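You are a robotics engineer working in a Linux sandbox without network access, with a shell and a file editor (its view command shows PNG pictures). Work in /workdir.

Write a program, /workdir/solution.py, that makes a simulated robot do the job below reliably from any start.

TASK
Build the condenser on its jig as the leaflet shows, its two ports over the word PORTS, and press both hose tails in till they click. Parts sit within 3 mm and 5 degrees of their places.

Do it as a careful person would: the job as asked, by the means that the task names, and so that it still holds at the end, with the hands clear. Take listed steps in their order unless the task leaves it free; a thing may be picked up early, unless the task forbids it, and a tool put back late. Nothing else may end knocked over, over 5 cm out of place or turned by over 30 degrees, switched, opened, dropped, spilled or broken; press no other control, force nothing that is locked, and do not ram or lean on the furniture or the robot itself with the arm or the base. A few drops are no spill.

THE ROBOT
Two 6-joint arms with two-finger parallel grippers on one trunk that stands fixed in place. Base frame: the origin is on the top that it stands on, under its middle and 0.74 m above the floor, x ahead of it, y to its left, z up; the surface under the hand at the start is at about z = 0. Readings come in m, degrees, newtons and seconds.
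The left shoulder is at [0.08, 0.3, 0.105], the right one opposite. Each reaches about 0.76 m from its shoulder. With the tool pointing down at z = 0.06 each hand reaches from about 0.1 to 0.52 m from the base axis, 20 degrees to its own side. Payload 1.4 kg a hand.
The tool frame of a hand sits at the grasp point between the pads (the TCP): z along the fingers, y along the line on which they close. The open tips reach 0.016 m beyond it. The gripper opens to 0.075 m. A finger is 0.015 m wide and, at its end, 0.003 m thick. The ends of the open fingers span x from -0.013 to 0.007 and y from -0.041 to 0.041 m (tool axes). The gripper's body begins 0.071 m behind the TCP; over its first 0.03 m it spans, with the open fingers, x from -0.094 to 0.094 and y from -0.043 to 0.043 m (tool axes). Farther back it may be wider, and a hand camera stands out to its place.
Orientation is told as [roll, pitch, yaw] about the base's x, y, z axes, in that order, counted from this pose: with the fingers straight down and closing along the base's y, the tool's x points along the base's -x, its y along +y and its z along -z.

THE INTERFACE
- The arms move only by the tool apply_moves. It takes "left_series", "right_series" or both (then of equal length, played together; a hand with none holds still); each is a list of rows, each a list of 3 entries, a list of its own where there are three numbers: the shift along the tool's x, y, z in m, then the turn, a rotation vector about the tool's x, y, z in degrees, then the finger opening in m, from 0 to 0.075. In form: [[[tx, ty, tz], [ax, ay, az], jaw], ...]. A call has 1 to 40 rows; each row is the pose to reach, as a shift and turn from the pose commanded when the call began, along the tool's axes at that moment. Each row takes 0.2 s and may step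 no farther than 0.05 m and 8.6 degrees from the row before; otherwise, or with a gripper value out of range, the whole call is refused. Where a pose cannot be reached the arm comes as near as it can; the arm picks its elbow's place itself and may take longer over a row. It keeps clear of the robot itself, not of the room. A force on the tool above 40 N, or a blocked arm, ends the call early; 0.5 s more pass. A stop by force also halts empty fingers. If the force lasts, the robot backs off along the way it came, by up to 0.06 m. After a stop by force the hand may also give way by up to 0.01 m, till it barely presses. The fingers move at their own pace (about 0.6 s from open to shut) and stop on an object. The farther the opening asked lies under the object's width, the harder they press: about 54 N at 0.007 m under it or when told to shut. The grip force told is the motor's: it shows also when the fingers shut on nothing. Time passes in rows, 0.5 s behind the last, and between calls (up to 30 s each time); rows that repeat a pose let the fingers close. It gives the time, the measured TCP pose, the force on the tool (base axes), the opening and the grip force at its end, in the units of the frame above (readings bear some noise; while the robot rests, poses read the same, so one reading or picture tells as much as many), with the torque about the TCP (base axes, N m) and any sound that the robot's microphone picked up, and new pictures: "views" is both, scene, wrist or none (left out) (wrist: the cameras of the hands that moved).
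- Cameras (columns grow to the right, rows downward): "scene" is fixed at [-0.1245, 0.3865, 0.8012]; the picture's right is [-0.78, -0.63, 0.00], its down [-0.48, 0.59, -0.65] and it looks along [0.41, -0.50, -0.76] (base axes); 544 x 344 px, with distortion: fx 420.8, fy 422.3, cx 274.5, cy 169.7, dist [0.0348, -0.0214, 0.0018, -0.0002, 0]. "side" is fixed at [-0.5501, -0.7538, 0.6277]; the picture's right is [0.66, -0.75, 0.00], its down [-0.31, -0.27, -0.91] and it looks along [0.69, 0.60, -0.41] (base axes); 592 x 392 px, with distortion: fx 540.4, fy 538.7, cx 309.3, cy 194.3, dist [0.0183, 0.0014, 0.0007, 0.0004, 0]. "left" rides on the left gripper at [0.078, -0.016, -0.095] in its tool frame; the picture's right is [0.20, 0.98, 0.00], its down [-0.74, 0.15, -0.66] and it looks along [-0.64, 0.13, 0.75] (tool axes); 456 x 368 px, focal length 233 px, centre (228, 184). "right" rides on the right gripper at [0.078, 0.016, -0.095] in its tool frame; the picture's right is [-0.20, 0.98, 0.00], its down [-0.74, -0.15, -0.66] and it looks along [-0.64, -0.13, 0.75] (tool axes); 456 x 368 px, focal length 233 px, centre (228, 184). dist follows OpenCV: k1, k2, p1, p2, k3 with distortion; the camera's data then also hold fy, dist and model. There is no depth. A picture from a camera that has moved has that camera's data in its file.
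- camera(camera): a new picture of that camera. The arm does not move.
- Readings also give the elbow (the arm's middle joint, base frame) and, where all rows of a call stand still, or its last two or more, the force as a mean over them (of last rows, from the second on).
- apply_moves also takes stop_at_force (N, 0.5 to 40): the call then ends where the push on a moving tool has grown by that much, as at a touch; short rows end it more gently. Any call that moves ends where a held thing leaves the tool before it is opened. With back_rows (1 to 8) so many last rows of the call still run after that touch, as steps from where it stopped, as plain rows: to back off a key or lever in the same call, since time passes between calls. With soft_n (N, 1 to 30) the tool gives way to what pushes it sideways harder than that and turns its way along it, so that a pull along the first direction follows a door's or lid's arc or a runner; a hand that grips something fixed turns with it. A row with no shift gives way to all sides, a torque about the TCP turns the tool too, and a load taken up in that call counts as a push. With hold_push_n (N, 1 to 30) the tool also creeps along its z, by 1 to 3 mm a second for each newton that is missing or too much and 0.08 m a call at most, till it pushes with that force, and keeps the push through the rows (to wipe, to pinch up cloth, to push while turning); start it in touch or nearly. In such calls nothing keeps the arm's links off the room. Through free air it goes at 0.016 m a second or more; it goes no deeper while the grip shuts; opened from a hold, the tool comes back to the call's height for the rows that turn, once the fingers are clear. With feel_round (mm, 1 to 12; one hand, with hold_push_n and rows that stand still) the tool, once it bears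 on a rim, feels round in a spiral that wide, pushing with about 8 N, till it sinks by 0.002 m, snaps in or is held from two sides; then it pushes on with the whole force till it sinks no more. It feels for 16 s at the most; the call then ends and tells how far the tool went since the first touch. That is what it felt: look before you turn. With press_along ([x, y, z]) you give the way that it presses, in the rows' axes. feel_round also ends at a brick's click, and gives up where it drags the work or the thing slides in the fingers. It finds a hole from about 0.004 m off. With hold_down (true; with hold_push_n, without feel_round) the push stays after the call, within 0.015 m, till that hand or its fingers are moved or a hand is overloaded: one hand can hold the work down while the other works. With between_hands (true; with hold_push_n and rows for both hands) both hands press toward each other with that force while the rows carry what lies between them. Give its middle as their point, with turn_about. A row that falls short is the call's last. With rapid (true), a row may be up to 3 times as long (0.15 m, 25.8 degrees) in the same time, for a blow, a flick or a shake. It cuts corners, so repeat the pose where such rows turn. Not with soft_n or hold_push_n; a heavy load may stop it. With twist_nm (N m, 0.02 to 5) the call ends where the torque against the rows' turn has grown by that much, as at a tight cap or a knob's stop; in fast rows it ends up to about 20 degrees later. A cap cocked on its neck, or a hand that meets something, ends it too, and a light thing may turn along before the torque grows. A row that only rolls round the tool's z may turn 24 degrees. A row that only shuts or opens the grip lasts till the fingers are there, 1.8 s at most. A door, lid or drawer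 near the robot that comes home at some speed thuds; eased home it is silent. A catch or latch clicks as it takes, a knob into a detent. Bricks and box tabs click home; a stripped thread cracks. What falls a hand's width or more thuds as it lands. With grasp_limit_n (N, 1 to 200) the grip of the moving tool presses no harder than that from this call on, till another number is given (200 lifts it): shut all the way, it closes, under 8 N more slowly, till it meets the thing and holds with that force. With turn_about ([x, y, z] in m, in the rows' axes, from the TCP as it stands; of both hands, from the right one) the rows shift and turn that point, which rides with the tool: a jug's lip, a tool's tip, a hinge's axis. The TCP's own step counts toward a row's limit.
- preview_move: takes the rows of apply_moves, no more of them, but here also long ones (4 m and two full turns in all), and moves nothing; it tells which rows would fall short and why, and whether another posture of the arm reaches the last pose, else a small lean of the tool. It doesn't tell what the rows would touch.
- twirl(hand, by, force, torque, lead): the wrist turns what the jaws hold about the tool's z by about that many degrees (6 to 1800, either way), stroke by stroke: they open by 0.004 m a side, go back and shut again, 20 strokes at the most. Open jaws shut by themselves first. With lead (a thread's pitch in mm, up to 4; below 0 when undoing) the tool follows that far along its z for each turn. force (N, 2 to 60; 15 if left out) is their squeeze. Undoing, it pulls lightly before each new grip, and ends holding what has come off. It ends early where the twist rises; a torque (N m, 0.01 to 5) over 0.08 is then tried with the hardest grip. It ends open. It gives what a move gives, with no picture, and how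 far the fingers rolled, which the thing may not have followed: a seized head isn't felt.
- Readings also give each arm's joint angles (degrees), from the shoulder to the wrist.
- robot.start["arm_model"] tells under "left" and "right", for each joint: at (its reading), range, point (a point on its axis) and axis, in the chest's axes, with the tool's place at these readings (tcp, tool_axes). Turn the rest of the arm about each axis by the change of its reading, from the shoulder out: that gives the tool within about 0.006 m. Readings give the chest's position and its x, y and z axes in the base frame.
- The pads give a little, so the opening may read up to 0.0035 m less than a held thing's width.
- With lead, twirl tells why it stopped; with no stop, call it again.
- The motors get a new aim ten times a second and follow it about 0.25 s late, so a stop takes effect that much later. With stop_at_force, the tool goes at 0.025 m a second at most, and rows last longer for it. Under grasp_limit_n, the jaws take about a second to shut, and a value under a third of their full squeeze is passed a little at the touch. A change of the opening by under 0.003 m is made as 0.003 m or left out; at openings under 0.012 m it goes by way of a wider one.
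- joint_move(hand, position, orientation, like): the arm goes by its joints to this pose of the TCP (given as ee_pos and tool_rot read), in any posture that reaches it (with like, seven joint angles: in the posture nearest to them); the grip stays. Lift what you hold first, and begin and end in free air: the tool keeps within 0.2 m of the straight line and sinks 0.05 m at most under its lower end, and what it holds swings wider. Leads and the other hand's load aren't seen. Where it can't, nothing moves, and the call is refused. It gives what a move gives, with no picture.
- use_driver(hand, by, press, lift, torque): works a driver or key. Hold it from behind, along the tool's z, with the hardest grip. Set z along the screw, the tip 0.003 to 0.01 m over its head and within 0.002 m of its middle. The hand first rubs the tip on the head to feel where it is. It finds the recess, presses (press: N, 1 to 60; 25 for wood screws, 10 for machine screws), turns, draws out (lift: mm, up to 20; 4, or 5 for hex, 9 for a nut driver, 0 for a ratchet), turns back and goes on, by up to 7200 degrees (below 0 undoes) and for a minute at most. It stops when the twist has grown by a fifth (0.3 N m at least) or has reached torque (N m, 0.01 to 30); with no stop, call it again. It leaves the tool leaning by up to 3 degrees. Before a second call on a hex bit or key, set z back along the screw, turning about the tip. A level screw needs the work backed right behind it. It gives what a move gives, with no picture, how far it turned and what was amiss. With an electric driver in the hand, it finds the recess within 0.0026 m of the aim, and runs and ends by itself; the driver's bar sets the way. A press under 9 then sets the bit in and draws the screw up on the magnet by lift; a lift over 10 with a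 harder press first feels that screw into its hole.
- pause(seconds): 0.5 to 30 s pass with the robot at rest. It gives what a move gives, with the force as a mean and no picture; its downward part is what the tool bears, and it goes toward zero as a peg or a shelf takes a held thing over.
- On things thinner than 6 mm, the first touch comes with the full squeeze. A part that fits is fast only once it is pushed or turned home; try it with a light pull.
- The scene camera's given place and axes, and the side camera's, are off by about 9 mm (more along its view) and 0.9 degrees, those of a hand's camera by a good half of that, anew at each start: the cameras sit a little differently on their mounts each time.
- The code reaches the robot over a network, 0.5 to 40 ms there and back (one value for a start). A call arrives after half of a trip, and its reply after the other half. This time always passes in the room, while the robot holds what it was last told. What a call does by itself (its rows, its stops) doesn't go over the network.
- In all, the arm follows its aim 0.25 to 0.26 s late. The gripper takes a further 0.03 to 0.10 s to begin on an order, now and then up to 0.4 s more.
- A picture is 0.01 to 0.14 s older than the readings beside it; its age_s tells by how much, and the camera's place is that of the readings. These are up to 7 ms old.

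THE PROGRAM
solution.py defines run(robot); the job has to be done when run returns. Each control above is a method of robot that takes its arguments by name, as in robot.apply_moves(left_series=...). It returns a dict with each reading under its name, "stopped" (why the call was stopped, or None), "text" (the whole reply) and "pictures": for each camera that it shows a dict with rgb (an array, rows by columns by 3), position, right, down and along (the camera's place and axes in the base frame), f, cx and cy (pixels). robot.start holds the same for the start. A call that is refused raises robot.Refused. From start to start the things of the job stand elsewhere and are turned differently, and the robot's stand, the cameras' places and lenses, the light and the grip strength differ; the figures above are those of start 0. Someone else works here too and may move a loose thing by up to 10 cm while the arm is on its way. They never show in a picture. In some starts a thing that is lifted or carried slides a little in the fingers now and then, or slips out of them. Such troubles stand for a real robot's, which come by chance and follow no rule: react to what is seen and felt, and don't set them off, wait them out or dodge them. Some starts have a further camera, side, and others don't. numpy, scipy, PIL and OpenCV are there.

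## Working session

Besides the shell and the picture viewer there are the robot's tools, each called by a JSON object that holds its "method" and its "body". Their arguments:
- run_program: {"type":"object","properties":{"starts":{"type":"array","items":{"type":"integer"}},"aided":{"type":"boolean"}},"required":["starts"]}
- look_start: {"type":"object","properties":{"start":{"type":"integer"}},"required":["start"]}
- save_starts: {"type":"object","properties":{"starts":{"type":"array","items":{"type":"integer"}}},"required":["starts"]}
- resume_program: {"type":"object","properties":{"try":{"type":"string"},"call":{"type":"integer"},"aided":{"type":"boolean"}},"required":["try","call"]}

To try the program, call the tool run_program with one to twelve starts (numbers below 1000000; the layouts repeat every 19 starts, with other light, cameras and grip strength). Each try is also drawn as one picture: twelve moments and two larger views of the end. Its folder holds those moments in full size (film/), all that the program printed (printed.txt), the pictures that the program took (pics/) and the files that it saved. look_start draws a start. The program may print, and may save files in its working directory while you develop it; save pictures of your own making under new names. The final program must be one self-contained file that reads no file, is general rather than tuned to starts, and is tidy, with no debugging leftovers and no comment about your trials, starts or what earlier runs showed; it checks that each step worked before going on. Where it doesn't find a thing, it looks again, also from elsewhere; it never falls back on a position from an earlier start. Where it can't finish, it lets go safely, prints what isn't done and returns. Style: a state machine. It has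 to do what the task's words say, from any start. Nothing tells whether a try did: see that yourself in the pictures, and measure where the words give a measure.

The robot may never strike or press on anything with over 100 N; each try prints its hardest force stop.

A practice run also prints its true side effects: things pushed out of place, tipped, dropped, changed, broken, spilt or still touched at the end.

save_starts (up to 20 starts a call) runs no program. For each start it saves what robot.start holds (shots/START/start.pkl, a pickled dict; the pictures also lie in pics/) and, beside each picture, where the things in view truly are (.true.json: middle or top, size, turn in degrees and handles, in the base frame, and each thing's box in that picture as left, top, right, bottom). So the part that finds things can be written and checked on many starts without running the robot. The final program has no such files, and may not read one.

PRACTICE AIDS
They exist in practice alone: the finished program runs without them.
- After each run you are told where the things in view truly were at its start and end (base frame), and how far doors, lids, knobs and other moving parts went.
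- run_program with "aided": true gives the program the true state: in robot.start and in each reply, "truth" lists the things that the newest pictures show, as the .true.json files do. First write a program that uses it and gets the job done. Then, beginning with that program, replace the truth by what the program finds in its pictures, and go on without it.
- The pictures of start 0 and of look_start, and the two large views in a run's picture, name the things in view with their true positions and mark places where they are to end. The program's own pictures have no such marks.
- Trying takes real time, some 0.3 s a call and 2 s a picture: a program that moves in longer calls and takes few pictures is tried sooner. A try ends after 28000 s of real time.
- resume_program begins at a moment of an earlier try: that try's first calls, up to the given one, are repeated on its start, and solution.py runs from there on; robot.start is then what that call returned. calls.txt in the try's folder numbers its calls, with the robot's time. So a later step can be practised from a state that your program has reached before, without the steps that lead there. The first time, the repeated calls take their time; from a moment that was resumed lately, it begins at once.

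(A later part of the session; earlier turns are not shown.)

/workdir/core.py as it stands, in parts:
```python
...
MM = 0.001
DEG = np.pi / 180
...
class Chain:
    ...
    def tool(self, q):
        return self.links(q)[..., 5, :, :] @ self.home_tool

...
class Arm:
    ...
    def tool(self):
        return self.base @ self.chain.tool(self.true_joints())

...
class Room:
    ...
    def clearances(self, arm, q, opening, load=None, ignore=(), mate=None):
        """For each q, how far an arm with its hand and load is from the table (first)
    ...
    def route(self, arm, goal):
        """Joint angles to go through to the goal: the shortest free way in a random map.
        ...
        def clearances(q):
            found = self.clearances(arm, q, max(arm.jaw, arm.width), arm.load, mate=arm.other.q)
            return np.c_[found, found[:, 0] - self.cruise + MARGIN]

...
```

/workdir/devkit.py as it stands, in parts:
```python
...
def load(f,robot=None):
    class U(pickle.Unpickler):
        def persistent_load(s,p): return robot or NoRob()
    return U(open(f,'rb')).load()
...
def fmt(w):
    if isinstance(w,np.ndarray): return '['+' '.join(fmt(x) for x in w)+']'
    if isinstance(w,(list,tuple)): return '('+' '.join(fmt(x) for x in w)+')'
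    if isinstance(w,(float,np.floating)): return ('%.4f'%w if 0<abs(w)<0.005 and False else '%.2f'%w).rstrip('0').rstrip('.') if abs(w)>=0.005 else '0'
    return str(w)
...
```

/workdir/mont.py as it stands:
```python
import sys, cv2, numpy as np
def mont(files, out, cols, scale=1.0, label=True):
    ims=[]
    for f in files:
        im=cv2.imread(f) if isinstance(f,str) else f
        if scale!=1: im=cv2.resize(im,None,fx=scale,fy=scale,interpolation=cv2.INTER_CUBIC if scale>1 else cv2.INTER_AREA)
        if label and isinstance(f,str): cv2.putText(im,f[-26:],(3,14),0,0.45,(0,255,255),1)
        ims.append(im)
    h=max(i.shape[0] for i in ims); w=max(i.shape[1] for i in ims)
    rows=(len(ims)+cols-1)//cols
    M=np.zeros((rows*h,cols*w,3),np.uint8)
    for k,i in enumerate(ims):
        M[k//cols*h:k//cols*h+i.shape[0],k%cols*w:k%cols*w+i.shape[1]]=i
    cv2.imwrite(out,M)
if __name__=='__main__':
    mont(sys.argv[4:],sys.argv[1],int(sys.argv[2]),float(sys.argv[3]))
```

{"method": "run_program", "body": {"starts": [1,2,3,4,5,6,7,8,9]}}

```text
start 1: the program ran to its end; ended at 194 s after 83 calls; force stops 0; side effects: condenser tube3 is still touched; picture: runs/028_start1/film.png
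truly, at the start (base frame, m): vapour tube middle [0.294, 0.161, 0.076], turned -98.0 degrees; vapour tube middle [0.288, 0.114, 0.076], turned -98.0 degrees; vapour tube middle [0.281, 0.066, 0.076], turned -98.0 degrees; vapour tube middle [0.274, 0.019, 0.076], turned -98.0 degrees; drilled collar middle [0.476, 0.252, 0.016], turned -44.0 degrees; drilled collar middle [0.472, 0.142, 0.016], turned -154.0 degrees; water jacket middle [0.446, -0.202, 0.053], turned -90.0 degrees; copper cone middle [0.342, -0.245, 0.033], turned -156.0 degrees; brass hose tail middle [0.245, -0.168, 0.01], turned 29.0 degrees; brass hose tail middle [0.17, -0.34, 0.01], turned -21.0 degrees; peg board middle [0.284, 0.09, 0.021], turned -98.0 degrees; leaflet middle [0.642, -0.052, 0.133], turned -86.0 degrees
truly, at the end (base frame, m): vapour tube middle [0.294, 0.161, 0.076], turned -98.0 degrees; vapour tube middle [0.288, 0.113, 0.076], turned -98.0 degrees; vapour tube middle [0.281, 0.066, 0.076], turned -98.0 degrees; vapour tube middle [0.33, -0.104, 0.159], turned -149.0 degrees; drilled collar middle [0.476, 0.252, 0.016], turned -44.0 degrees; drilled collar middle [0.472, 0.142, 0.016], turned -154.0 degrees; water jacket middle [0.446, -0.202, 0.053], turned -90.0 degrees; copper cone middle [0.342, -0.245, 0.033], turned -156.0 degrees; brass hose tail middle [0.245, -0.168, 0.01], turned 29.0 degrees; brass hose tail middle [0.17, -0.34, 0.01], turned -21.0 degrees; peg board middle [0.284, 0.09, 0.021], turned -98.0 degrees; leaflet middle [0.642, -0.052, 0.133], turned -86.0 degrees
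calls 83 seated 0 wall 264

start 2: the program ran to its end; ended at 202 s after 85 calls; force stops 0; side effects: condenser tube0 is still touched; picture: runs/028_start2/film.png
truly, at the start (base frame, m): vapour tube middle [0.37, 0.259, 0.076], turned -75.0 degrees; vapour tube middle [0.382, 0.213, 0.076], turned -75.0 degrees; vapour tube middle [0.395, 0.166, 0.076], turned -75.0 degrees; vapour tube middle [0.407, 0.12, 0.076], turned -75.0 degrees; drilled collar middle [0.211, 0.226, 0.016], turned -50.0 degrees; drilled collar middle [0.249, 0.025, 0.016], turned -39.0 degrees; water jacket middle [0.361, -0.25, 0.053], turned -82.0 degrees; copper cone middle [0.182, -0.237, 0.033], turned -19.0 degrees; brass hose tail middle [0.267, -0.215, 0.01], turned 17.0 degrees; brass hose tail middle [0.344, -0.326, 0.01], turned 9.0 degrees; peg board middle [0.388, 0.19, 0.021], turned -75.0 degrees; leaflet middle [0.608, -0.094, 0.133], turned -104.0 degrees
truly, at the end (base frame, m): vapour tube middle [0.331, -0.11, 0.163], turned -80.0 degrees; vapour tube middle [0.382, 0.213, 0.076], turned -75.0 degrees; vapour tube middle [0.394, 0.166, 0.076], turned -75.0 degrees; vapour tube middle [0.407, 0.12, 0.076], turned -75.0 degrees; drilled collar middle [0.211, 0.226, 0.016], turned -50.0 degrees; drilled collar middle [0.249, 0.025, 0.016], turned -39.0 degrees; water jacket middle [0.361, -0.25, 0.053], turned -82.0 degrees; copper cone middle [0.182, -0.237, 0.033], turned -19.0 degrees; brass hose tail middle [0.267, -0.215, 0.01], turned 17.0 degrees; brass hose tail middle [0.344, -0.326, 0.01], turned 9.0 degrees; leaflet middle [0.608, -0.094, 0.133], turned -104.0 degrees; peg board middle [0.388, 0.19, 0.021], turned -75.0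 degrees
calls 85 seated 0 wall 290

start 3: the program ran to its end; ended at 1187 s after 651 calls; force stops 0; side effects: none; picture: runs/028_start3/film.png
truly, at the start (base frame, m): vapour tube middle [0.426, 0.138, 0.076], turned -73.0 degrees; vapour tube middle [0.441, 0.092, 0.076], turned -73.0 degrees; vapour tube middle [0.455, 0.046, 0.076], turned -73.0 degrees; vapour tube middle [0.469, 0.001, 0.076], turned -73.0 degrees; drilled collar middle [0.181, -0.091, 0.016], turned -143.0 degrees; drilled collar middle [0.327, 0.176, 0.016], turned 79.0 degrees; water jacket middle [0.412, -0.306, 0.053], turned -28.0 degrees; copper cone middle [0.579, -0.504, 0.033], turned 34.0 degrees; brass hose tail middle [0.227, -0.202, 0.01], turned 31.0 degrees; brass hose tail middle [0.317, -0.411, 0.01], turned 12.0 degrees; peg board middle [0.448, 0.069, 0.021], turned -73.0 degrees; leaflet middle [0.649, -0.173, 0.133], turned -85.0 degrees
truly, at the end (base frame, m): vapour tube middle [0.33, -0.14, 0.082], turned -34.0 degrees; vapour tube middle [0.351, -0.14, 0.082], turned -34.0 degrees; vapour tube middle [0.351, -0.16, 0.082], turned -146.0 degrees; vapour tube middle [0.33, -0.16, 0.082], turned -124.0 degrees; drilled collar middle [0.341, -0.15, 0.028], turned 0.0 degrees; drilled collar middle [0.341, -0.15, 0.137], turned 179.0 degrees; water jacket middle [0.331, -0.15, 0.082], turned -90.0 degrees; copper cone middle [0.341, -0.15, 0.171], turned 84.0 degrees; brass hose tail middle [0.282, -0.15, 0.107], turned -90.0 degrees; brass hose tail middle [0.282, -0.15, 0.057], turned 90.0 degrees; leaflet middle [0.649, -0.173, 0.133], turned -85.0 degrees; peg board middle [0.447, 0.068, 0.021], turned -73.0 degrees
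calls 651 seated 10 wall 1692

start 4: the program ran to its end; ended at 981 s after 511 calls; force stops 0; side effects: condenser jacket is still touched; picture: runs/028_start4/film.png
truly, at the start (base frame, m): vapour tube middle [0.399, 0.256, 0.076], turned -78.0 degrees; vapour tube middle [0.409, 0.209, 0.076], turned -78.0 degrees; vapour tube middle [0.418, 0.162, 0.076], turned -78.0 degrees; vapour tube middle [0.428, 0.115, 0.076], turned -78.0 degrees; drilled collar middle [0.142, -0.192, 0.016], turned 42.0 degrees; drilled collar middle [0.456, -0.001, 0.016], turned 42.0 degrees; water jacket middle [0.411, -0.234, 0.053], turned -66.0 degrees; copper cone middle [0.32, -0.449, 0.033], turned 140.0 degrees; brass hose tail middle [0.262, -0.242, 0.01], turned -8.0 degrees; brass hose tail middle [0.179, -0.347, 0.01], turned -1.0 degrees; peg board middle [0.414, 0.186, 0.021], turned -78.0 degrees; leaflet middle [0.647, -0.196, 0.133], turned -88.0 degrees
truly, at the end (base frame, m): vapour tube middle [0.33, -0.11, 0.082], turned -79.0 degrees; vapour tube middle [0.33, -0.09, 0.082], turned -34.0 degrees; vapour tube middle [0.35, -0.09, 0.082], turned -79.0 degrees; vapour tube middle [0.35, -0.11, 0.082], turned -169.0 degrees; drilled collar middle [0.142, -0.192, 0.016], turned 42.0 degrees; drilled collar middle [0.34, -0.1, 0.028], turned -91.0 degrees; water jacket middle [0.328, -0.098, 0.086], turned -100.0 degrees; copper cone middle [0.32, -0.449, 0.033], turned 140.0 degrees; brass hose tail middle [0.262, -0.242, 0.01], turned -8.0 degrees; brass hose tail middle [0.179, -0.347, 0.01], turned -1.0 degrees; peg board middle [0.413, 0.185, 0.021], turned -78.0 degrees; leaflet middle [0.647, -0.196, 0.133], turned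 -88.0 degrees
calls 511 seated 5 wall 1451

start 5: the program ran to its end; ended at 489 s after 226 calls; force stops 0; side effects: condenser tube1 is still touched; picture: runs/028_start5/film.png
truly, at the start (base frame, m): vapour tube middle [0.413, 0.195, 0.076], turned -68.0 degrees; vapour tube middle [0.43, 0.151, 0.076], turned -68.0 degrees; vapour tube middle [0.448, 0.106, 0.076], turned -68.0 degrees; vapour tube middle [0.466, 0.061, 0.076], turned -68.0 degrees; drilled collar middle [0.165, 0.037, 0.016], turned 76.0 degrees; drilled collar middle [0.274, 0.157, 0.016], turned 137.0 degrees; water jacket middle [0.381, -0.29, 0.053], turned -50.0 degrees; copper cone middle [0.181, -0.066, 0.033], turned 44.0 degrees; brass hose tail middle [0.255, -0.21, 0.01], turned 24.0 degrees; brass hose tail middle [0.264, -0.277, 0.01], turned 10.0 degrees; peg board middle [0.439, 0.128, 0.021], turned -68.0 degrees; leaflet middle [0.637, -0.105, 0.133], turned -85.0 degrees
truly, at the end (base frame, m): vapour tube middle [0.33, -0.11, 0.082], turned -72.0 degrees; vapour tube middle [0.284, -0.166, 0.156], turned -64.0 degrees; vapour tube middle [0.448, 0.106, 0.076], turned -68.0 degrees; vapour tube middle [0.466, 0.061, 0.076], turned -68.0 degrees; drilled collar middle [0.165, 0.037, 0.016], turned 76.0 degrees; drilled collar middle [0.274, 0.157, 0.016], turned 137.0 degrees; water jacket middle [0.381, -0.29, 0.053], turned -50.0 degrees; copper cone middle [0.181, -0.066, 0.033], turned 44.0 degrees; brass hose tail middle [0.255, -0.21, 0.01], turned 24.0 degrees; brass hose tail middle [0.264, -0.277, 0.01], turned 10.0 degrees; leaflet middle [0.637, -0.105, 0.133], turned -85.0 degrees; peg board middle [0.439, 0.128, 0.021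], turned -68.0 degrees
calls 225 seated 0 wall 637

start 6: the program ran to its end; ended at 1455 s after 663 calls; force stops 0; side effects: none; picture: runs/028_start6/film.png
truly, at the start (base frame, m): vapour tube middle [0.494, 0.166, 0.076], turned -119.0 degrees; vapour tube middle [0.471, 0.124, 0.076], turned -119.0 degrees; vapour tube middle [0.448, 0.083, 0.076], turned -119.0 degrees; vapour tube middle [0.424, 0.041, 0.076], turned -119.0 degrees; drilled collar middle [0.309, -0.01, 0.016], turned 31.0 degrees; drilled collar middle [0.216, 0.187, 0.016], turned 76.0 degrees; water jacket middle [0.348, -0.32, 0.053], turned -39.0 degrees; copper cone middle [0.231, -0.232, 0.033], turned 99.0 degrees; brass hose tail middle [0.231, -0.31, 0.01], turned 40.0 degrees; brass hose tail middle [0.254, -0.404, 0.01], turned -10.0 degrees; peg board middle [0.459, 0.103, 0.021], turned -119.0 degrees; leaflet middle [0.652, -0.165, 0.133], turned -89.0 degrees
truly, at the end (base frame, m): vapour tube middle [0.33, -0.14, 0.082], turned -146.0 degrees; vapour tube middle [0.351, -0.14, 0.082], turned -101.0 degrees; vapour tube middle [0.35, -0.16, 0.082], turned 178.0 degrees; vapour tube middle [0.33, -0.16, 0.082], turned -150.0 degrees; drilled collar middle [0.309, -0.01, 0.016], turned 31.0 degrees; drilled collar middle [0.34, -0.15, 0.028], turned -90.0 degrees; water jacket middle [0.331, -0.15, 0.082], turned -88.0 degrees; copper cone middle [0.231, -0.232, 0.033], turned 99.0 degrees; brass hose tail middle [0.231, -0.31, 0.01], turned 40.0 degrees; brass hose tail middle [0.254, -0.404, 0.01], turned -10.0 degrees; peg board middle [0.458, 0.102, 0.021], turned -119.0 degrees
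calls 663 seated 6 wall 1732

start 7: the program ran to its end; ended at 1474 s after 720 calls; force stops 0; side effects: none; picture: runs/028_start7/film.png
truly, at the start (base frame, m): vapour tube middle [0.462, 0.196, 0.076], turned -89.0 degrees; vapour tube middle [0.462, 0.148, 0.076], turned -89.0 degrees; vapour tube middle [0.463, 0.1, 0.076], turned -89.0 degrees; vapour tube middle [0.464, 0.052, 0.076], turned -89.0 degrees; drilled collar middle [0.455, 0.289, 0.016], turned -161.0 degrees; drilled collar middle [0.245, 0.15, 0.016], turned 115.0 degrees; water jacket middle [0.432, -0.305, 0.053], turned -45.0 degrees; copper cone middle [0.167, -0.072, 0.033], turned 63.0 degrees; brass hose tail middle [0.191, -0.194, 0.01], turned 5.0 degrees; brass hose tail middle [0.151, -0.245, 0.01], turned -4.0 degrees; peg board middle [0.463, 0.124, 0.021], turned -89.0 degrees; leaflet middle [0.633, -0.237, 0.133], turned -91.0 degrees
truly, at the end (base frame, m): vapour tube middle [0.33, -0.11, 0.082], turned -97.0 degrees; vapour tube middle [0.33, -0.09, 0.082], turned -35.0 degrees; vapour tube middle [0.351, -0.09, 0.082], turned -79.0 degrees; vapour tube middle [0.35, -0.11, 0.082], turned -146.0 degrees; drilled collar middle [0.341, -0.1, 0.137], turned -91.0 degrees; drilled collar middle [0.34, -0.1, 0.028], turned 89.0 degrees; water jacket middle [0.331, -0.099, 0.082], turned -91.0 degrees; copper cone middle [0.34, -0.1, 0.171], turned 4.0 degrees; brass hose tail middle [0.282, -0.099, 0.057], turned 89.0 degrees; brass hose tail middle [0.282, -0.099, 0.107], turned -91.0 degrees; leaflet middle [0.633, -0.237, 0.133], turned -91.0 degrees; peg board middle [0.462, 0.123, 0.021], turned -89.0 degrees
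calls 720 seated 10 wall 1912

start 8: the program ran to its end; ended at 1008 s after 541 calls; force stops 0; side effects: condenser jacket is still touched; picture: runs/028_start8/film.png
truly, at the start (base frame, m): vapour tube middle [0.321, 0.214, 0.076], turned -54.0 degrees; vapour tube middle [0.349, 0.175, 0.076], turned -54.0 degrees; vapour tube middle [0.378, 0.136, 0.076], turned -54.0 degrees; vapour tube middle [0.406, 0.098, 0.076], turned -54.0 degrees; drilled collar middle [0.206, -0.091, 0.016], turned -35.0 degrees; drilled collar middle [0.458, 0.003, 0.016], turned 167.0 degrees; water jacket middle [0.366, -0.284, 0.053], turned -44.0 degrees; copper cone middle [0.468, -0.143, 0.033], turned -61.0 degrees; brass hose tail middle [0.243, -0.228, 0.01], turned 21.0 degrees; brass hose tail middle [0.21, -0.351, 0.01], turned 26.0 degrees; peg board middle [0.364, 0.156, 0.021], turned -54.0 degrees; leaflet middle [0.647, -0.149, 0.133], turned -88.0 degrees
truly, at the end (base frame, m): vapour tube middle [0.33, -0.11, 0.082], turned -56.0 degrees; vapour tube middle [0.33, -0.089, 0.082], turned -11.0 degrees; vapour tube middle [0.35, -0.11, 0.082], turned -146.0 degrees; drilled collar middle [0.34, -0.099, 0.028], turned 0.0 degrees; drilled collar middle [0.458, 0.003, 0.016], turned 167.0 degrees; water jacket middle [0.33, -0.099, 0.082], turned -90.0 degrees; copper cone middle [0.468, -0.143, 0.033], turned -61.0 degrees; brass hose tail middle [0.243, -0.228, 0.01], turned 21.0 degrees; brass hose tail middle [0.21, -0.351, 0.01], turned 26.0 degrees; peg board middle [0.363, 0.155, 0.021], turned -54.0 degrees; leaflet middle [0.647, -0.149, 0.133], turned -88.0 degrees
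calls 541 seated 5 wall 1541

start 9: the program ran to its end; ended at 1290 s after 551 calls; force stops 0; side effects: none; picture: runs/028_start9/film.png
truly, at the start (base frame, m): vapour tube middle [0.45, 0.204, 0.076], turned -94.0 degrees; vapour tube middle [0.447, 0.156, 0.076], turned -94.0 degrees; vapour tube middle [0.444, 0.108, 0.076], turned -94.0 degrees; vapour tube middle [0.441, 0.06, 0.076], turned -94.0 degrees; drilled collar middle [0.089, 0.102, 0.016], turned -50.0 degrees; drilled collar middle [0.216, 0.089, 0.016], turned -36.0 degrees; water jacket middle [0.352, -0.283, 0.053], turned -42.0 degrees; copper cone middle [0.432, -0.401, 0.033], turned 174.0 degrees; brass hose tail middle [0.262, -0.248, 0.01], turned 17.0 degrees; brass hose tail middle [0.264, -0.375, 0.01], turned -1.0 degrees; peg board middle [0.445, 0.132, 0.021], turned -94.0 degrees; leaflet middle [0.618, 0.023, 0.133], turned -97.0 degrees
truly, at the end (base frame, m): vapour tube middle [0.329, -0.09, 0.082], turned -56.0 degrees; vapour tube middle [0.35, -0.09, 0.082], turned -100.0 degrees; vapour tube middle [0.35, -0.11, 0.082], turned -170.0 degrees; vapour tube middle [0.33, -0.11, 0.082], turned -130.0 degrees; drilled collar middle [0.217, 0.078, 0.029], turned -111.0 degrees; drilled collar middle [0.285, 0.03, 0.029], turned -59.0 degrees; water jacket middle [0.352, -0.283, 0.053], turned -42.0 degrees; copper cone middle [0.432, -0.401, 0.033], turned 174.0 degrees; brass hose tail middle [0.262, -0.248, 0.01], turned 17.0 degrees; brass hose tail middle [0.264, -0.375, 0.01], turned -1.0 degrees; peg board middle [0.444, 0.131, 0.021], turned -94.0 degrees; leaflet middle [0.618, 0.023, 0.133], turned -97.0 degrees
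calls 551 seated 4 wall 1455
```

```bash
cd /workdir; for s in 1 2 3 4 5 6 7 8 9; do echo "== $s"; grep -n -E "^\*\*|!!|Error|^the |^a tube" runs/028_start$s/log.txt | cut -c1-150; done
```

```text
== 1
19:a tube right (110 25) 0.4 True
32:** trouble: the seat cannot be watched
== 2
20:a tube left (110 35) 0.9 True
33:** trouble: the seat cannot be watched
== 3
20:a tube right (110 35) 0.9 True
55:a tube right (110 35) 1.4 True
98:a tube right (110 35) 2.5 True
128:a tube right (110 45) 4.1 True
156:the lower collar right (22 -33) 3.6 True
191:the jacket right (80 40) 0.8 True
232:the lower hose tail right (7 -65) 2.5 True
273:the upper hose tail right ends 4.3 False
288:the upper hose tail left (7 90) 1.3 True
326:!! drive 506 stopped in row 5 (left hand): the arm was blocked; the commanded pose is now the measured one time_s: 935.5 left_ee_pos: [0.3036, -0.
340:the upper collar right (22 -33) 3 True
384:the cone right (64 30) 0.4 True
== 4
20:a tube left (110 35) 0.9 True
52:a tube right (110 45) 1.9 True
83:a tube right (110 45) 2.8 True
115:a tube right (110 55) 4.2 True
117:** trouble: the left arm has no free way
136:a tube right (110 55) 4.2 True
165:the lower collar right (22 -33) 3.8 True
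202:the jacket right (80 40) 0.8 True
274:** trouble: the jacket does not go in
== 5
19:a tube left (110 35) 0.9 True
52:** trouble: the seat cannot be watched
68:a tube left (110 35) 0.9 True
== 6
19:a tube right (110 35) 0.8 True
51:a tube right (110 45) 1.9 True
83:a tube right (110 55) 3.5 True
115:a tube left (110 45) 4.5 True
144:the lower collar right (22 -33) 3.7 True
188:the jacket right (80 40) 0.8 True
228:the lower hose tail right (7 -48) 2.7 True
233:!! drive 371 None time_s: 695.3 left_ee_pos: [0.3798, 0.2961, 0.2365] left_tool_rot: [-0.8, -30.0, 0.4] left_force: [0.1, 0.7, -0.2] left_wrist_to
234:** trouble: the right arm was stopped
250:the lower hose tail right (7 -48) 2.7 True
254:!! drive 435 None time_s: 865.6 left_ee_pos: [0.3789, 0.297, 0.2383] left_tool_rot: [-0.9, -29.9, 0.2] left_force: [0.8, 0.0, 0.7] left_wrist_torq
255:** trouble: the right arm was stopped
268:the lower hose tail right (7 -48) 2.7 True
272:!! drive 495 None time_s: 1022.6 left_ee_pos: [0.3801, 0.2966, 0.2387] left_tool_rot: [-0.9, -29.8, 0.6] left_force: [-0.1, -0.3, -0.7] left_wrist
273:** trouble: the right arm was stopped
288:the lower hose tail right (7 -48) 2.7 True
292:!! drive 557 None time_s: 1186.8 left_ee_pos: [0.3794, 0.2976, 0.2385] left_tool_rot: [-1.0, -29.8, 0.6] left_force: [1.4, 0.2, 0.0] left_wrist_to
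293:** trouble: the right arm was stopped
301:!! drive 600 stopped in row 11 (left hand): the arm was blocked (hand on something outside); the commanded pose is now the measured one time_s: 12
302:** trouble: the left arm was stopped on its way
318:the lower hose tail right (7 -48) 2.7 True
322:!! drive 663 None time_s: 1455.3 left_ee_pos: [0.3816, 0.302, 0.2373] left_tool_rot: [0.7, -30.9, -1.5] left_force: [0.6, 0.5, -0.4] left_wrist_to
323:** trouble: the right arm was stopped
== 7
20:a tube left (110 35) 0.9 True
58:a tube right (110 35) 1.4 True
89:a tube right (110 45) 2.8 True
119:a tube right (110 55) 4.3 True
121:** trouble: the left arm has no free way
139:a tube right (110 55) 4.3 True
168:the lower collar right (22 -33) 3.6 True
216:the jacket right (80 40) 0.8 True
260:the lower hose tail right (7 -65) 2.5 True
304:the upper hose tail right (7 -78) 4.6 True
309:!! drive 499 None time_s: 1002.3 left_ee_pos: [0.3815, 0.2986, 0.2379] left_tool_rot: [-0.3, -29.9, -0.7] left_force: [0.1, -1.1, -0.4] left_wrist
310:** trouble: the right arm was stopped on its way
326:the upper hose tail right (7 -105) 1.8 False
339:the upper hose tail left (7 -65) 1.6 True
381:the upper collar left (22 -33) 3.2 True
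412:the cone right (64 30) 0.4 True
== 8
20:a tube left (110 35) 0.8 True
57:a tube right (110 35) 1.4 True
91:a tube right (110 35) 2.4 True
122:a tube right (110 45) 4 True
156:the lower collar right (22 -33) 3.6 True
197:the jacket right (80 40) 0.8 True
211:!! drive 336 stopped in row 7 (right hand): the held thing left the tool; the commanded pose is now the measured one time_s: 632.2 left_ee_pos: [0
212:** trouble: the right arm was stopped on its way
231:the jacket right (80 40) 0.8 True
303:** trouble: the jacket does not go in
== 9
20:a tube right (110 35) 0.9 True
56:a tube right (110 45) 1.9 True
93:a tube right (110 55) 3.5 True
122:a tube right (110 55) 4.3 True
150:the lower collar right (22 -33) 3.3 True
163:!! drive 258 stopped in row 8 (right hand): the held thing left the tool; the commanded pose is now the measured one time_s: 485.3 left_ee_pos: [0
164:** trouble: the right arm was stopped on its way
180:the lower collar right (22 -33) 3.4 True
192:!! drive 330 stopped in row 9 (right hand): the held thing left the tool; the commanded pose is now the measured one time_s: 671.2 left_ee_pos: [0
193:** trouble: the right arm was stopped on its way
209:** trouble: no way to bring the lower collar in
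223:** trouble: no way to bring the lower collar in
238:** trouble: no way to bring the lower collar in
254:** trouble: no way to bring the lower collar in
```

```bash
cd /workdir && sed -n 19,40p runs/028_start1/log.txt | cut -c1-170; sed -n 20,40p runs/028_start2/log.txt | cut -c1-170;  sed -n 40,100p runs/028_start5/log.txt | cut -c1-170; sed -n 150,165p runs/028_start9/log.txt | cut -c1-170
```

```text
a tube right (110 25) 0.4 True
> reach 66 220
  seen [0.42 108] [-0.05 2.51 -2.22 -0.02 -0.1 0.02]
  seen [0.48 117] [0.78 3.82 -1.33 -0.05 0.33 -0.01]
  seen [0.46 150] [-0.28 -2.45 3.17 0.11 0.04 -0.02]
> take 78 243
  width 14.7
> bring 80 248
  held ([0.46 140]) () [3.16 -0.71 -1.72 -0.07 0.83 0.03] 
  place 0 fall 0
  route 1 3
> insert 83 254
   the left arm has no free way
** trouble: the seat cannot be watched
> recover 83 264
a tube left (110 35) 0.9 True
> reach 66 238
  seen [0.55 88] [-3.2 2.19 2.02 0.03 -0.07 0]
  seen [0.49 138] [2.98 -3.07 -1.25 0.16 0.17 0.05]
  seen [0.62 172] [1.53 -1.5 0.21 0.24 0.26 0.01]
> take 80 263
  width 14.9
> bring 82 268
  held ([0.62 148]) () [2.07 0.07 -2.17 0.07 1.34 -0.05] 
  place 0 fall 0
  route 0.8 3
> insert 85 281
   the right arm has no free way
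** trouble: the seat cannot be watched
> recover 85 290
  withdraw [-0.71 -0.71 0] 0 25
  held ([0.59 151] [0.74 112]) (0.4) [0 0.19 -0.04 -0.08 0.27 0.06] 
  miss [0.29 0.8 63.13 -0.25 -0.13 0]
  stir 53 0.98 -> [0.7 0.51 54.59 0.19 0.12 0] [1.4 -3.1 1.1]
  stir 42.59 1 -> [0.55 0.58 46.14 0.35 0.03 0] [0.5 -2.3 0.2]
  stir 34.14 1 -> [-0.24 0.46 33.62 0.14 0 0] [0.8 -1.7 0.2]
  stir 21.62 1 -> [-0.41 0.5 21.42 0.05 -0.05 0] [0.4 -0.9 -0.2]
  stir 9.42 1 -> [-0.57 0.39 8.65 0.14 0 0] [0.7 -1.2 0.1]
  stir -1 1 -> [-0.84 0.85 1.41 0.4 0.14 0] [0 -0.1 0.1]
> release 110 346
  withdraw [0 0 1] 56 25
> verify 112 350
   the right arm has no free way
** trouble: the seat cannot be watched
> recover 112 360
  withdraw [-0.71 0 0.71] 8 25
  withdraw [-0.71 -0.71 0] 0 25
> survey 113 366
  route 1 3
  route 1 3
  route 1 3
  route 1 3
  route 1 3
  route 0.8 3
> study 169 486
pegs (0.49 0.42 0.44 0.1)
found (jig leaflet board peg peg peg peg tube tube tube jacket cone collar collar tail tail)
found ((board 0.65) (tube 0.54) (tube 0.49) (tube 0.5) (jacket 0.57) (cone 0.6) (collar 0.49) (collar 0.45) (tail 0.44) (tail 0.42))
> choose 169 508
a tube left (110 35) 0.9 True
> reach 169 510
  seen [0.55 94] [-1.14 -0.7 -1.29 -0.01 -0.07 -0.02]
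  seen [0.56 128] [2.06 -1.91 0.78 0.17 -0.04 0.02]
  seen [0.56 161] [-0.23 1.05 1.26 -0.12 -0.03 0]
> take 180 538
  width 15
> bring 182 543
  held ([0.61 148]) () [2.83 0.08 -1.44 0.2 1.14 -0.14] 
  place 0 fall 0
  route 1 3
> insert 185 553
  route 1 3
  held ([0.63 148] [0.39 107]) (0.3) [0.53 -0.16 -0.58 0.5 0.8 -0.38] 
  miss [-10.6 -12.31 83.95 -0.9 0.67 0]
  held ([0.62 149] [0.31 111]) (0.29) [0.64 0.16 -0.29 -0.07 0.64 0.05] 
  miss [-11.87 -13.71 67.29 -2.57 1.32 0]
  held ([0.64 147] [0.33 98]) (0.3) [0.33 0.43 -0.15 -0.21 0.42 0.17] 
  miss [-12.35 -13.78 67.72 -2.24 2.01 0]
  held ([0.63 149] [0.36 98]) (0.28) [0.7 0.5 -0.65 -0.28 0.27 0.22] 
  miss [-12.63 -14.58 67.35 -2.51 2.09 0]
  held ([0.62 148] [0.34 99]) (0.29) [2.17 1.18 -1.87 -0.52 1.44 0.42] 
  miss [-12.08 -15.54 67.25 -3.36 1.47 0]
  held ([0.62 145] [0.24 103]) (0.27) [0.72 0.55 -0.38 -0.24 1.31 0.2] 
  miss [-9.26 -7.23 67.67 -2.33 1.68 0]
  held ([0.47 149] [0.74 250]) (0.3) [-1.06 -0.07 0.39 -0.18 -2.58 0.13] 
  miss [49.53 66.54 76.56 10.91 -4.08 0]
 = self.follow(nudged(self.tool, np.linspace(0, 1, rows + 1)[1:, None] * step))
  File "/workdir/core.py", line 563, in follow
    if not self.drive(np.clip(command, low + 0.3 * DEG, high - 0.3 * DEG), **options):
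           ~~~~~~~~~~^^^^^^^^^^^^^^^^^^^^^^^^^^^^^^^^^^^^^^^^^^^^^^^^^^^^^^^^^^^^^^^^
  File "/workdir/devkit.py", line 89, in adrive
    r=odrive(s,*a,**k)
the lower collar right (22 -33) 3.3 True
> reach 243 597
  route 1 3
  route 1 3
  seen [0.42 356] [-1.21 -0.81 4.8 0.09 0.06 0.1]
  seen [0.43 432] [0.36 0.29 -0.27 0.08 -0.16 -0.28]
  seen [0.38 579] [0.45 0.25 -4.15 -0.37 0.41 1.66]
> take 254 618
  width 57.3
> bring 256 622
  held ([0.48 593]) () [-0.29 0.14 0.08 -0.04 -0.05 0.22] 
  place 2 fall 0.01
  route 1 3
!! drive 258 stopped in row 8 (right hand): the held thing left the tool; the commanded pose is now the measured one time_s: 485.3 left_ee_pos: [0.3812, 0.3001, 0.2375] l
** trouble: the right arm was stopped on its way
> recover 258 629
```

```bash
cd /workdir && sed -n 197,303p runs/028_start8/log.txt | cut -c1-150 | grep -v "route 1"
```

```text
the jacket right (80 40) 0.8 True
> reach 321 841
  seen [0.47 273] [1.31 2.06 0.62 0.22 -0.42 1.02]
  seen [0.5 385] [-1.02 -1.23 0.96 -0.02 -0.02 -0.24]
  seen [0.49 370] [-1.05 -0.06 0.87 -0.33 0.45 -0.4]
> take 332 864
  width 53.2
> bring 334 868
  held ([0.45 371]) () [-0.12 -0.29 -0.39 -0.07 -0.28 0.04] 
  place 0.5 fall 0
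!! drive 336 stopped in row 7 (right hand): the held thing left the tool; the commanded pose is now the measured one time_s: 632.2 left_ee_pos: [0.381
** trouble: the right arm was stopped on its way
> recover 336 875
  withdraw [-0.71 -0.71 0] 0 25
  withdraw [-0.71 -0.71 0] 0 25
> survey 336 875
  route 0.8 3
> study 394 1001
pegs (0.07 0.08 0.08 0.09)
found (jig tube tube tube tube collar leaflet board peg peg peg peg jacket cone collar tail tail)
found ((board 0.65) (jacket 0.46) (cone 0.49) (collar 0.39) (tail 0.38) (tail 0.38))
> choose 394 1026
the jacket right (80 40) 0.8 True
> reach 394 1027
  seen [0.47 280] [0.8 2.16 0.98 0.16 -0.43 0.99]
  seen [0.51 383] [-0.62 -0.72 0.54 -0.02 0.1 -0.56]
  seen [0.46 371] [-0.99 -0.41 0.91 -0.22 0.37 0.07]
> take 403 1055
  width 53.2
> bring 405 1060
  held ([0.15 354]) () [0.6 1.05 0.16 -0.23 -0.34 0.31] 
  place 0.4 fall 0
> insert 408 1069
  held ([0.27 360] [0.34 113]) (0.4 0.1 0.16 0.43 0.45 0.45) [3.95 0.82 2.28 -1.17 0.48 0.5] 
  miss [-5 9.67 136 -0.95 1.75 -0.07]
  held ([0.26 375] [0.33 118]) (0.41 0.13 0.1 0.45 0.52 0.43) [6.6 -0.73 -4.7 0.2 5.5 -0.41] 
  miss [-5.9 5.68 134.7 0.15 -1.66 -1.5]
  held ([0.18 391] [0.08 130]) (0.4 0.13 0.12 0.49 0.47 0.43) [3.45 -0.55 -4.56 0.16 3.14 -0.09] 
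  miss [-11.99 0.86 129.85 0.23 1.02 -2.08]
  held ([0.27 372] [0.38 148]) (0.39 0.18 0.21 0.38 0.38 0.42) [-6.52 -0.29 6.44 0.08 -5.42 -0.32] 
  miss [4.6 0.02 106.14 1.9 1.46 1.63]
  held ([0.24 371] [0.39 133]) (0.38 0.14 0.16 0.32 0.37 0.44) [-1.23 -0.02 0.92 -0.23 -0.87 -0.25] 
  miss [3.94 1.06 117.01 0.37 -0.36 0.72]
  held ([0.23 371] [0.36 134]) (0.4 0.18 0.02 0.32 0.36 0.45) [-0.43 0.06 -0.08 -0.06 -0.36 -0.03] 
  miss [-0.85 2.87 116.53 0.58 0.04 -0.25]
  held ([0.24 371] [0.39 133]) (0.4 0.08 0.23 0.32 0.35 0.44) [0.28 -0.09 0.06 -0.06 0.17 -0.24] 
  miss [0.41 0.18 117.59 0.19 -0.21 0.23]
  held ([0.23 371] [0.37 136]) (0.39 0.09 0.37 0.34 0.36 0.44) [-0.2 0.05 -0.05 -0.09 -0.07 0.04] 
  miss [-0.42 0.62 116.11 0.07 -0.07 -0.34]
  stir 106 0.98 -> [0.74 1.21 105.55 0.19 -0.09 0.13] [-0.1 0.2 -1.2]
  stir 93.55 1 -> [1.54 1.12 94.17 0.12 -0.09 0.29] [-0.6 -0.3 -2.6]
  stir 82.17 1 -> [0.85 1.5 80.87 0.54 -0.31 0.27] [0.8 1 -1.3]
  stir 68.87 1 -> [0.05 1.05 68.71 0.34 -0.1 0.19] [0.5 0.2 -1.2]
  stir 56.71 1 -> [1.14 1.61 53.6 0.34 -0.29 0.07] [0.7 0.5 -2.4]
  stir 41.6 1 -> [0.17 1.01 40.34 0.27 -0.19 0.11] [-0.3 0.6 -2.3]
  stir 28.34 1 -> [0.07 1.78 26.3 0.54 -0.3 0.19] [0.2 0.2 -1.6]
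  stir 19 1 -> [0.05 1.17 24.06 0.15 0.22 0.22] [-1.3 -1.9 1.4]
  stir 19 1 -> [-0.16 1.07 24.51 0.07 0.32 0.37] [-1.1 0 1.1]
  held ([0.22 372] [0.26 216]) (0.36 0.07 0 0.24 0.04 0.36) [1.71 -0.12 -0.84 -0.01 0.99 -0.29] 
  miss [-0.48 -0.97 23.66 0.03 -0.2 0.54]
  held ([0.22 373] [0.28 213]) (0.34 0.09 0 0.19 0.02 0.39) [1.49 -0.08 -0.44 0.17 0.89 0.02] 
  miss [-0.54 -0.07 22.71 -0.39 -0.13 -0.07]
  held ([0.23 383] [0.27 211]) (0.33 0.08 0 0.19 0.05 0.4) [2.21 -0.15 -2.33 0.07 1.93 -0.05] 
  miss [-0.96 0.17 23.05 -0.23 -0.95 -0.43]
  held ([0.2 393] [0.27 212]) (0.34 0.05 0 0.18 0.02 0.36) [2.48 -0.13 -3.13 0.02 2.29 -0.27] 
  miss [-1.08 -0.07 23.4 0.14 -0.99 -0.11]
  stir 7 0.98 -> [-7.4 0.93 20.4 -0.27 2.24 -0.48] [-10.1 -4.8 20.4]
  held ([0.23 404] [0.25 211]) (0.32 0.11 0 0.11 0.03 0.42) [2.79 -0.27 -2.95 0.08 2.51 0.15] 
  miss [-1.33 0.58 22.5 -0.23 -1.11 -0.58]
  held ([0.22 398] [0.29 214]) (0.24 0 0 0 0 0.38) [2.19 -0.28 -0.92 0.05 1.62 -0.01] 
  miss [-0.79 -0.18 15.96 -0.18 -1.31 -0.56]
  held ([0.24 400] [0.27 211]) (0.29 0.19 0 0.14 0 0.43) [1.08 0.03 -1.22 -0.14 1.37 -0.23] 
  miss [-0.93 0.44 20.83 -0.01 -0.72 0.01]
  held ([0.22 390] [0.34 216]) (0.25 0 0 0 0 0.44) [1.31 -0.21 0.96 0.32 0.22 0.01] 
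  miss [-0.46 -1.28 14.15 0.11 -0.29 -0.23]
  stir 7 2.47 -> [-3.61 -1.12 13.99 -0.24 1.26 0.03] [-6.9 -3.8 19.3]
  held ([0.25 390] [0.3 213]) (0.32 0 0 0.05 0 0.48) [2.13 -0.07 -0.94 0.34 1.22 -0.01] 
  miss [-0.43 0.31 17.92 -0.21 -0.53 -0.64]
  held ([0.25 384] [0.35 216]) (0.26 0 0 0 0 0.44) [0.43 0.05 0.74 -0.1 -0.04 0.09] 
  miss [-0.24 -1.03 14.17 -0.3 -0.31 -0.22]
  held ([0.25 384] [0.3 215]) (0.32 0 0 0.06 0 0.49) [-0.38 -0.02 0.12 0.43 -0.41 0.22] 
  miss [-0.39 -0.9 17.8 -0.17 0.18 -0.68]
  held ([0.25 384] [0.3 217]) (0.34 0 0 0.06 0 0.47) [-0.81 0.01 0.47 -0.21 -0.57 -0.09] 
  miss [-0.7 -0.76 18.17 -0.25 0.39 0.2]
  stir 7 2.97 -> [-3.7 0.39 17.23 -0.42 1.52 0.24] [-5.4 -3.7 18.5]
  held ([0.26 382] [0.31 216]) (0.33 0 0 0.06 0.02 0.47) [0.16 0.05 0.5 0.32 -0.01 0.31] 
  miss [-0.07 -0.97 17.82 -0.61 0.35 -0.46]
  stir 7 3.46 -> [-1.87 -0.61 16.17 -0.48 1.22 0.08] [-2.8 -3.6 15]
  held ([0.26 384] [0.3 216]) (0.34 0 0 0.08 0.02 0.49) [-0.34 0 -0.12 0.1 -0.23 -0.13] 
  miss [-0.01 -0.87 17.94 -0.17 0.22 -0.03]
  stir 7 4.45 -> [-1.48 -0.46 17.28 -0.49 1.04 0.27] [-2.7 -2.5 13.8]
** trouble: the jacket does not go in
```

```bash
cd /workdir && cat t24.py; cat > t31.py <<'E'
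import os; os.environ['OMP_NUM_THREADS']=os.environ['OPENBLAS_NUM_THREADS']='1'
from devkit import *
core.note=lambda *w: print(*[fmt(x) for x in w])
job,name,n=load(sys.argv[1]); room=job.room
names=['table','armtable','wall','self','outreach','mate','foot','foot','pole','pole']+[t.kind for t in room.things]
def show(arm,q):
    f=room.clearances(arm,q[None],max(arm.jaw,arm.width),arm.load,mate=arm.other.q)[0]
    print(arm.side,np.round(q/DEG),arm.chain.tool(q)[:3,3],[(names[k],int(f[k]/MM)) for k in np.argsort(f)[:4]])
def go(arm,q):
    show(arm,arm.q); show(arm,q); t=time.time()
    try: print(room.route(arm,q)/DEG,time.time()-t)
    except Trouble as e:
        print('fail',time.time()-t)
        for s in np.linspace(0,1,11): show(arm,arm.q+s*(q-arm.q))
    sys.exit()
room.go=go
for a in job.arms: show(a,a.q)
getattr(job,name)()
E
python3 t31.py runs/028_start1/st/0083_insert.pkl; python3 t31.py runs/028_start2/st/0085_insert.pkl;  python3 t31.py runs/028_start4/st/*_reach.pkl | tail -0; ls runs/028_start4/st | head -40 | tr '\n' ' '
```

```text
from devkit import *
job,n,_=load(sys.argv[1]); w=job.way; a=w.arm; room=job.room
g=a.solve(backed(w.body.frame@w.tool)[-1])
print(np.degrees(a.q),np.degrees(g),np.degrees(a.other.q))
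print(['table','balls','wall','self','outreach','mate','f','f','pole','pole']+[t.kind for t in room.things])
print(room.clearances(a,np.array([a.q,g]),a.jaw,mate=a.other.q)*1000)
print(a.tool[:3,3],(w.body.frame@w.tool))
for s in np.linspace(0,1,11):
    q=a.q+(g-a.q)*s; c=room.clearances(a,q[None],a.jaw,mate=a.other.q)[0]*1000; print(s,c[:8],c[8:].min())
right [34.  4. 83. 69. 91.  5.] [ 0.34 -0.11  0.2 ] [('jig', 17), ('table', 99), ('tail', 105), ('jacket', 108)]
left [ 0. -3. 83. 70. 89.  0.] [0.38 0.3  0.24] [('self', 115), ('armtable', 122), ('tube', 133), ('board', 152)]
left [ 0. -3. 83. 70. 89.  0.] [0.38 0.3  0.24] [('self', 115), ('armtable', 122), ('tube', 133), ('board', 152)]
left [ 80.  19. 124. -13. 123. -71.] [ 0.26 -0.11  0.06] [('tube', 30), ('jig', 34), ('tail', 39), ('table', 45)]
fail 7.9743876457214355
left [ 0. -3. 83. 70. 89.  0.] [0.38 0.3  0.24] [('self', 115), ('armtable', 122), ('tube', 133), ('board', 152)]
left [ 8. -0. 87. 62. 93. -7.] [0.41 0.26 0.22] [('tube', 121), ('armtable', 122), ('self', 131), ('tube', 144)]
left [ 16.   2.  91.  54.  96. -14.] [0.42 0.22 0.2 ] [('tube', 100), ('armtable', 122), ('tube', 127), ('tube', 144)]
left [ 24.   4.  95.  45.  99. -21.] [0.44 0.18 0.17] [('tube', 75), ('tube', 105), ('tube', 111), ('armtable', 122)]
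left [ 32.   6.  99.  37. 103. -28.] [0.44 0.13 0.15] [('tube', 44), ('tube', 80), ('tube', 80), ('mate', 84)]
left [ 40.   8. 103.  29. 106. -35.] [0.43 0.08 0.14] [('mate', 27), ('tube', 28), ('tube', 54), ('tube', 54)]
left [ 48.  10. 108.  20. 109. -43.] [0.41 0.03 0.12] [('mate', -10), ('tube', 24), ('tube', 30), ('tube', 40)]
left [ 56.  12. 112.  12. 113. -50.] [ 0.39 -0.01  0.1 ] [('mate', -16), ('tube', 14), ('tube', 34), ('jig', 41)]
left [ 64.  15. 116.   4. 116. -57.] [ 0.35 -0.05  0.09] [('mate', -2), ('tube', 6), ('jig', 16), ('tube', 25)]
left [ 72.  17. 120.  -5. 120. -64.] [ 0.31 -0.08  0.07] [('jig', -4), ('tube', 1), ('mate', 13), ('tube', 47)]
left [ 80.  19. 124. -13. 123. -71.] [ 0.26 -0.11  0.06] [('tube', 30), ('jig', 34), ('tail', 39), ('table', 45)]
right [ 0. -3. 83. 70. 90.  1.] [ 0.38 -0.3   0.24] [('cone', 53), ('mate', 97), ('self', 102), ('jacket', 112)]
left [57. 27. 55. 58. 88. -3.] [ 0.33 -0.12  0.22] [('jig', 20), ('collar', 83), ('mate', 97), ('table', 102)]
right [ 0. -3. 83. 70. 90.  1.] [ 0.38 -0.3   0.24] [('cone', 53), ('mate', 97), ('self', 102), ('jacket', 112)]
right [ 84.  11. 128.  41. 144.  -7.] [ 0.22 -0.08  0.05] [('pole', 27), ('collar', 29), ('jig', 34), ('pole', 38)]
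fail 6.518015384674072
right [ 0. -3. 83. 70. 90.  1.] [ 0.38 -0.3   0.24] [('cone', 53), ('mate', 97), ('self', 102), ('jacket', 112)]
right [ 9. -1. 87. 68. 95. -0.] [ 0.38 -0.27  0.21] [('mate', 50), ('cone', 53), ('jacket', 86), ('self', 104)]
right [ 17.   0.  92.  65. 100.  -1.] [ 0.38 -0.24  0.19] [('mate', 13), ('cone', 53), ('jacket', 61), ('self', 102)]
right [ 25.   1.  96.  62. 106.  -2.] [ 0.37 -0.21  0.16] [('mate', -31), ('jacket', 38), ('cone', 53), ('self', 101)]
right [ 34.   3. 101.  59. 111.  -3.] [ 0.36 -0.18  0.14] [('mate', -48), ('jacket', 29), ('cone', 53), ('jig', 80)]
right [ 42.   4. 105.  56. 117.  -3.] [ 0.34 -0.15  0.12] [('mate', -59), ('jig', 42), ('cone', 53), ('jacket', 55)]
right [ 51.   6. 110.  53. 122.  -4.] [ 0.32 -0.13  0.1 ] [('mate', -38), ('jig', 19), ('cone', 52), ('tail', 71)]
right [ 59.   7. 114.  50. 127.  -5.] [ 0.29 -0.11  0.08] [('mate', -36), ('jig', 11), ('cone', 52), ('collar', 73)]
right [ 67.   8. 119.  47. 133.  -6.] [ 0.27 -0.1   0.07] [('mate', 0), ('jig', 27), ('collar', 50), ('cone', 52)]
right [ 76.  10. 123.  44. 138.  -7.] [ 0.25 -0.09  0.06] [('collar', 30), ('mate', 37), ('jig', 40), ('cone', 52)]
right [ 84.  11. 128.  41. 144.  -7.] [ 0.22 -0.08  0.05] [('pole', 27), ('collar', 29), ('jig', 34), ('pole', 38)]
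0000_wake.pkl 0004_survey.pkl 0066_choose.pkl 0066_reach.pkl 0066_study.pkl 0077_take.pkl 0079_bring.pkl 0083_insert.pkl 0105_release.pkl 0107_verify.pkl 0109_choose.pkl 0109_reach.pkl 0126_take.pkl 0128_bring.pkl 0131_insert.pkl 0149_release.pkl 0151_verify.pkl 0154_choose.pkl 0154_reach.pkl 0167_take.pkl 0169_bring.pkl 0172_insert.pkl 0192_release.pkl 0194_verify.pkl 0198_choose.pkl 0198_reach.pkl 0198_recover.pkl 0199_survey.pkl 0258_choose.pkl 0258_reach.pkl 0258_study.pkl 0274_take.pkl 0276_bring.pkl 0280_insert.pkl 0297_release.pkl 0299_verify.pkl 0303_choose.pkl 0303_reach.pkl 0315_take.pkl 0317_bring.pkl Exception ignored on flushing sys.stdout:
BrokenPipeError: [Errno 32] Broken pipe
```

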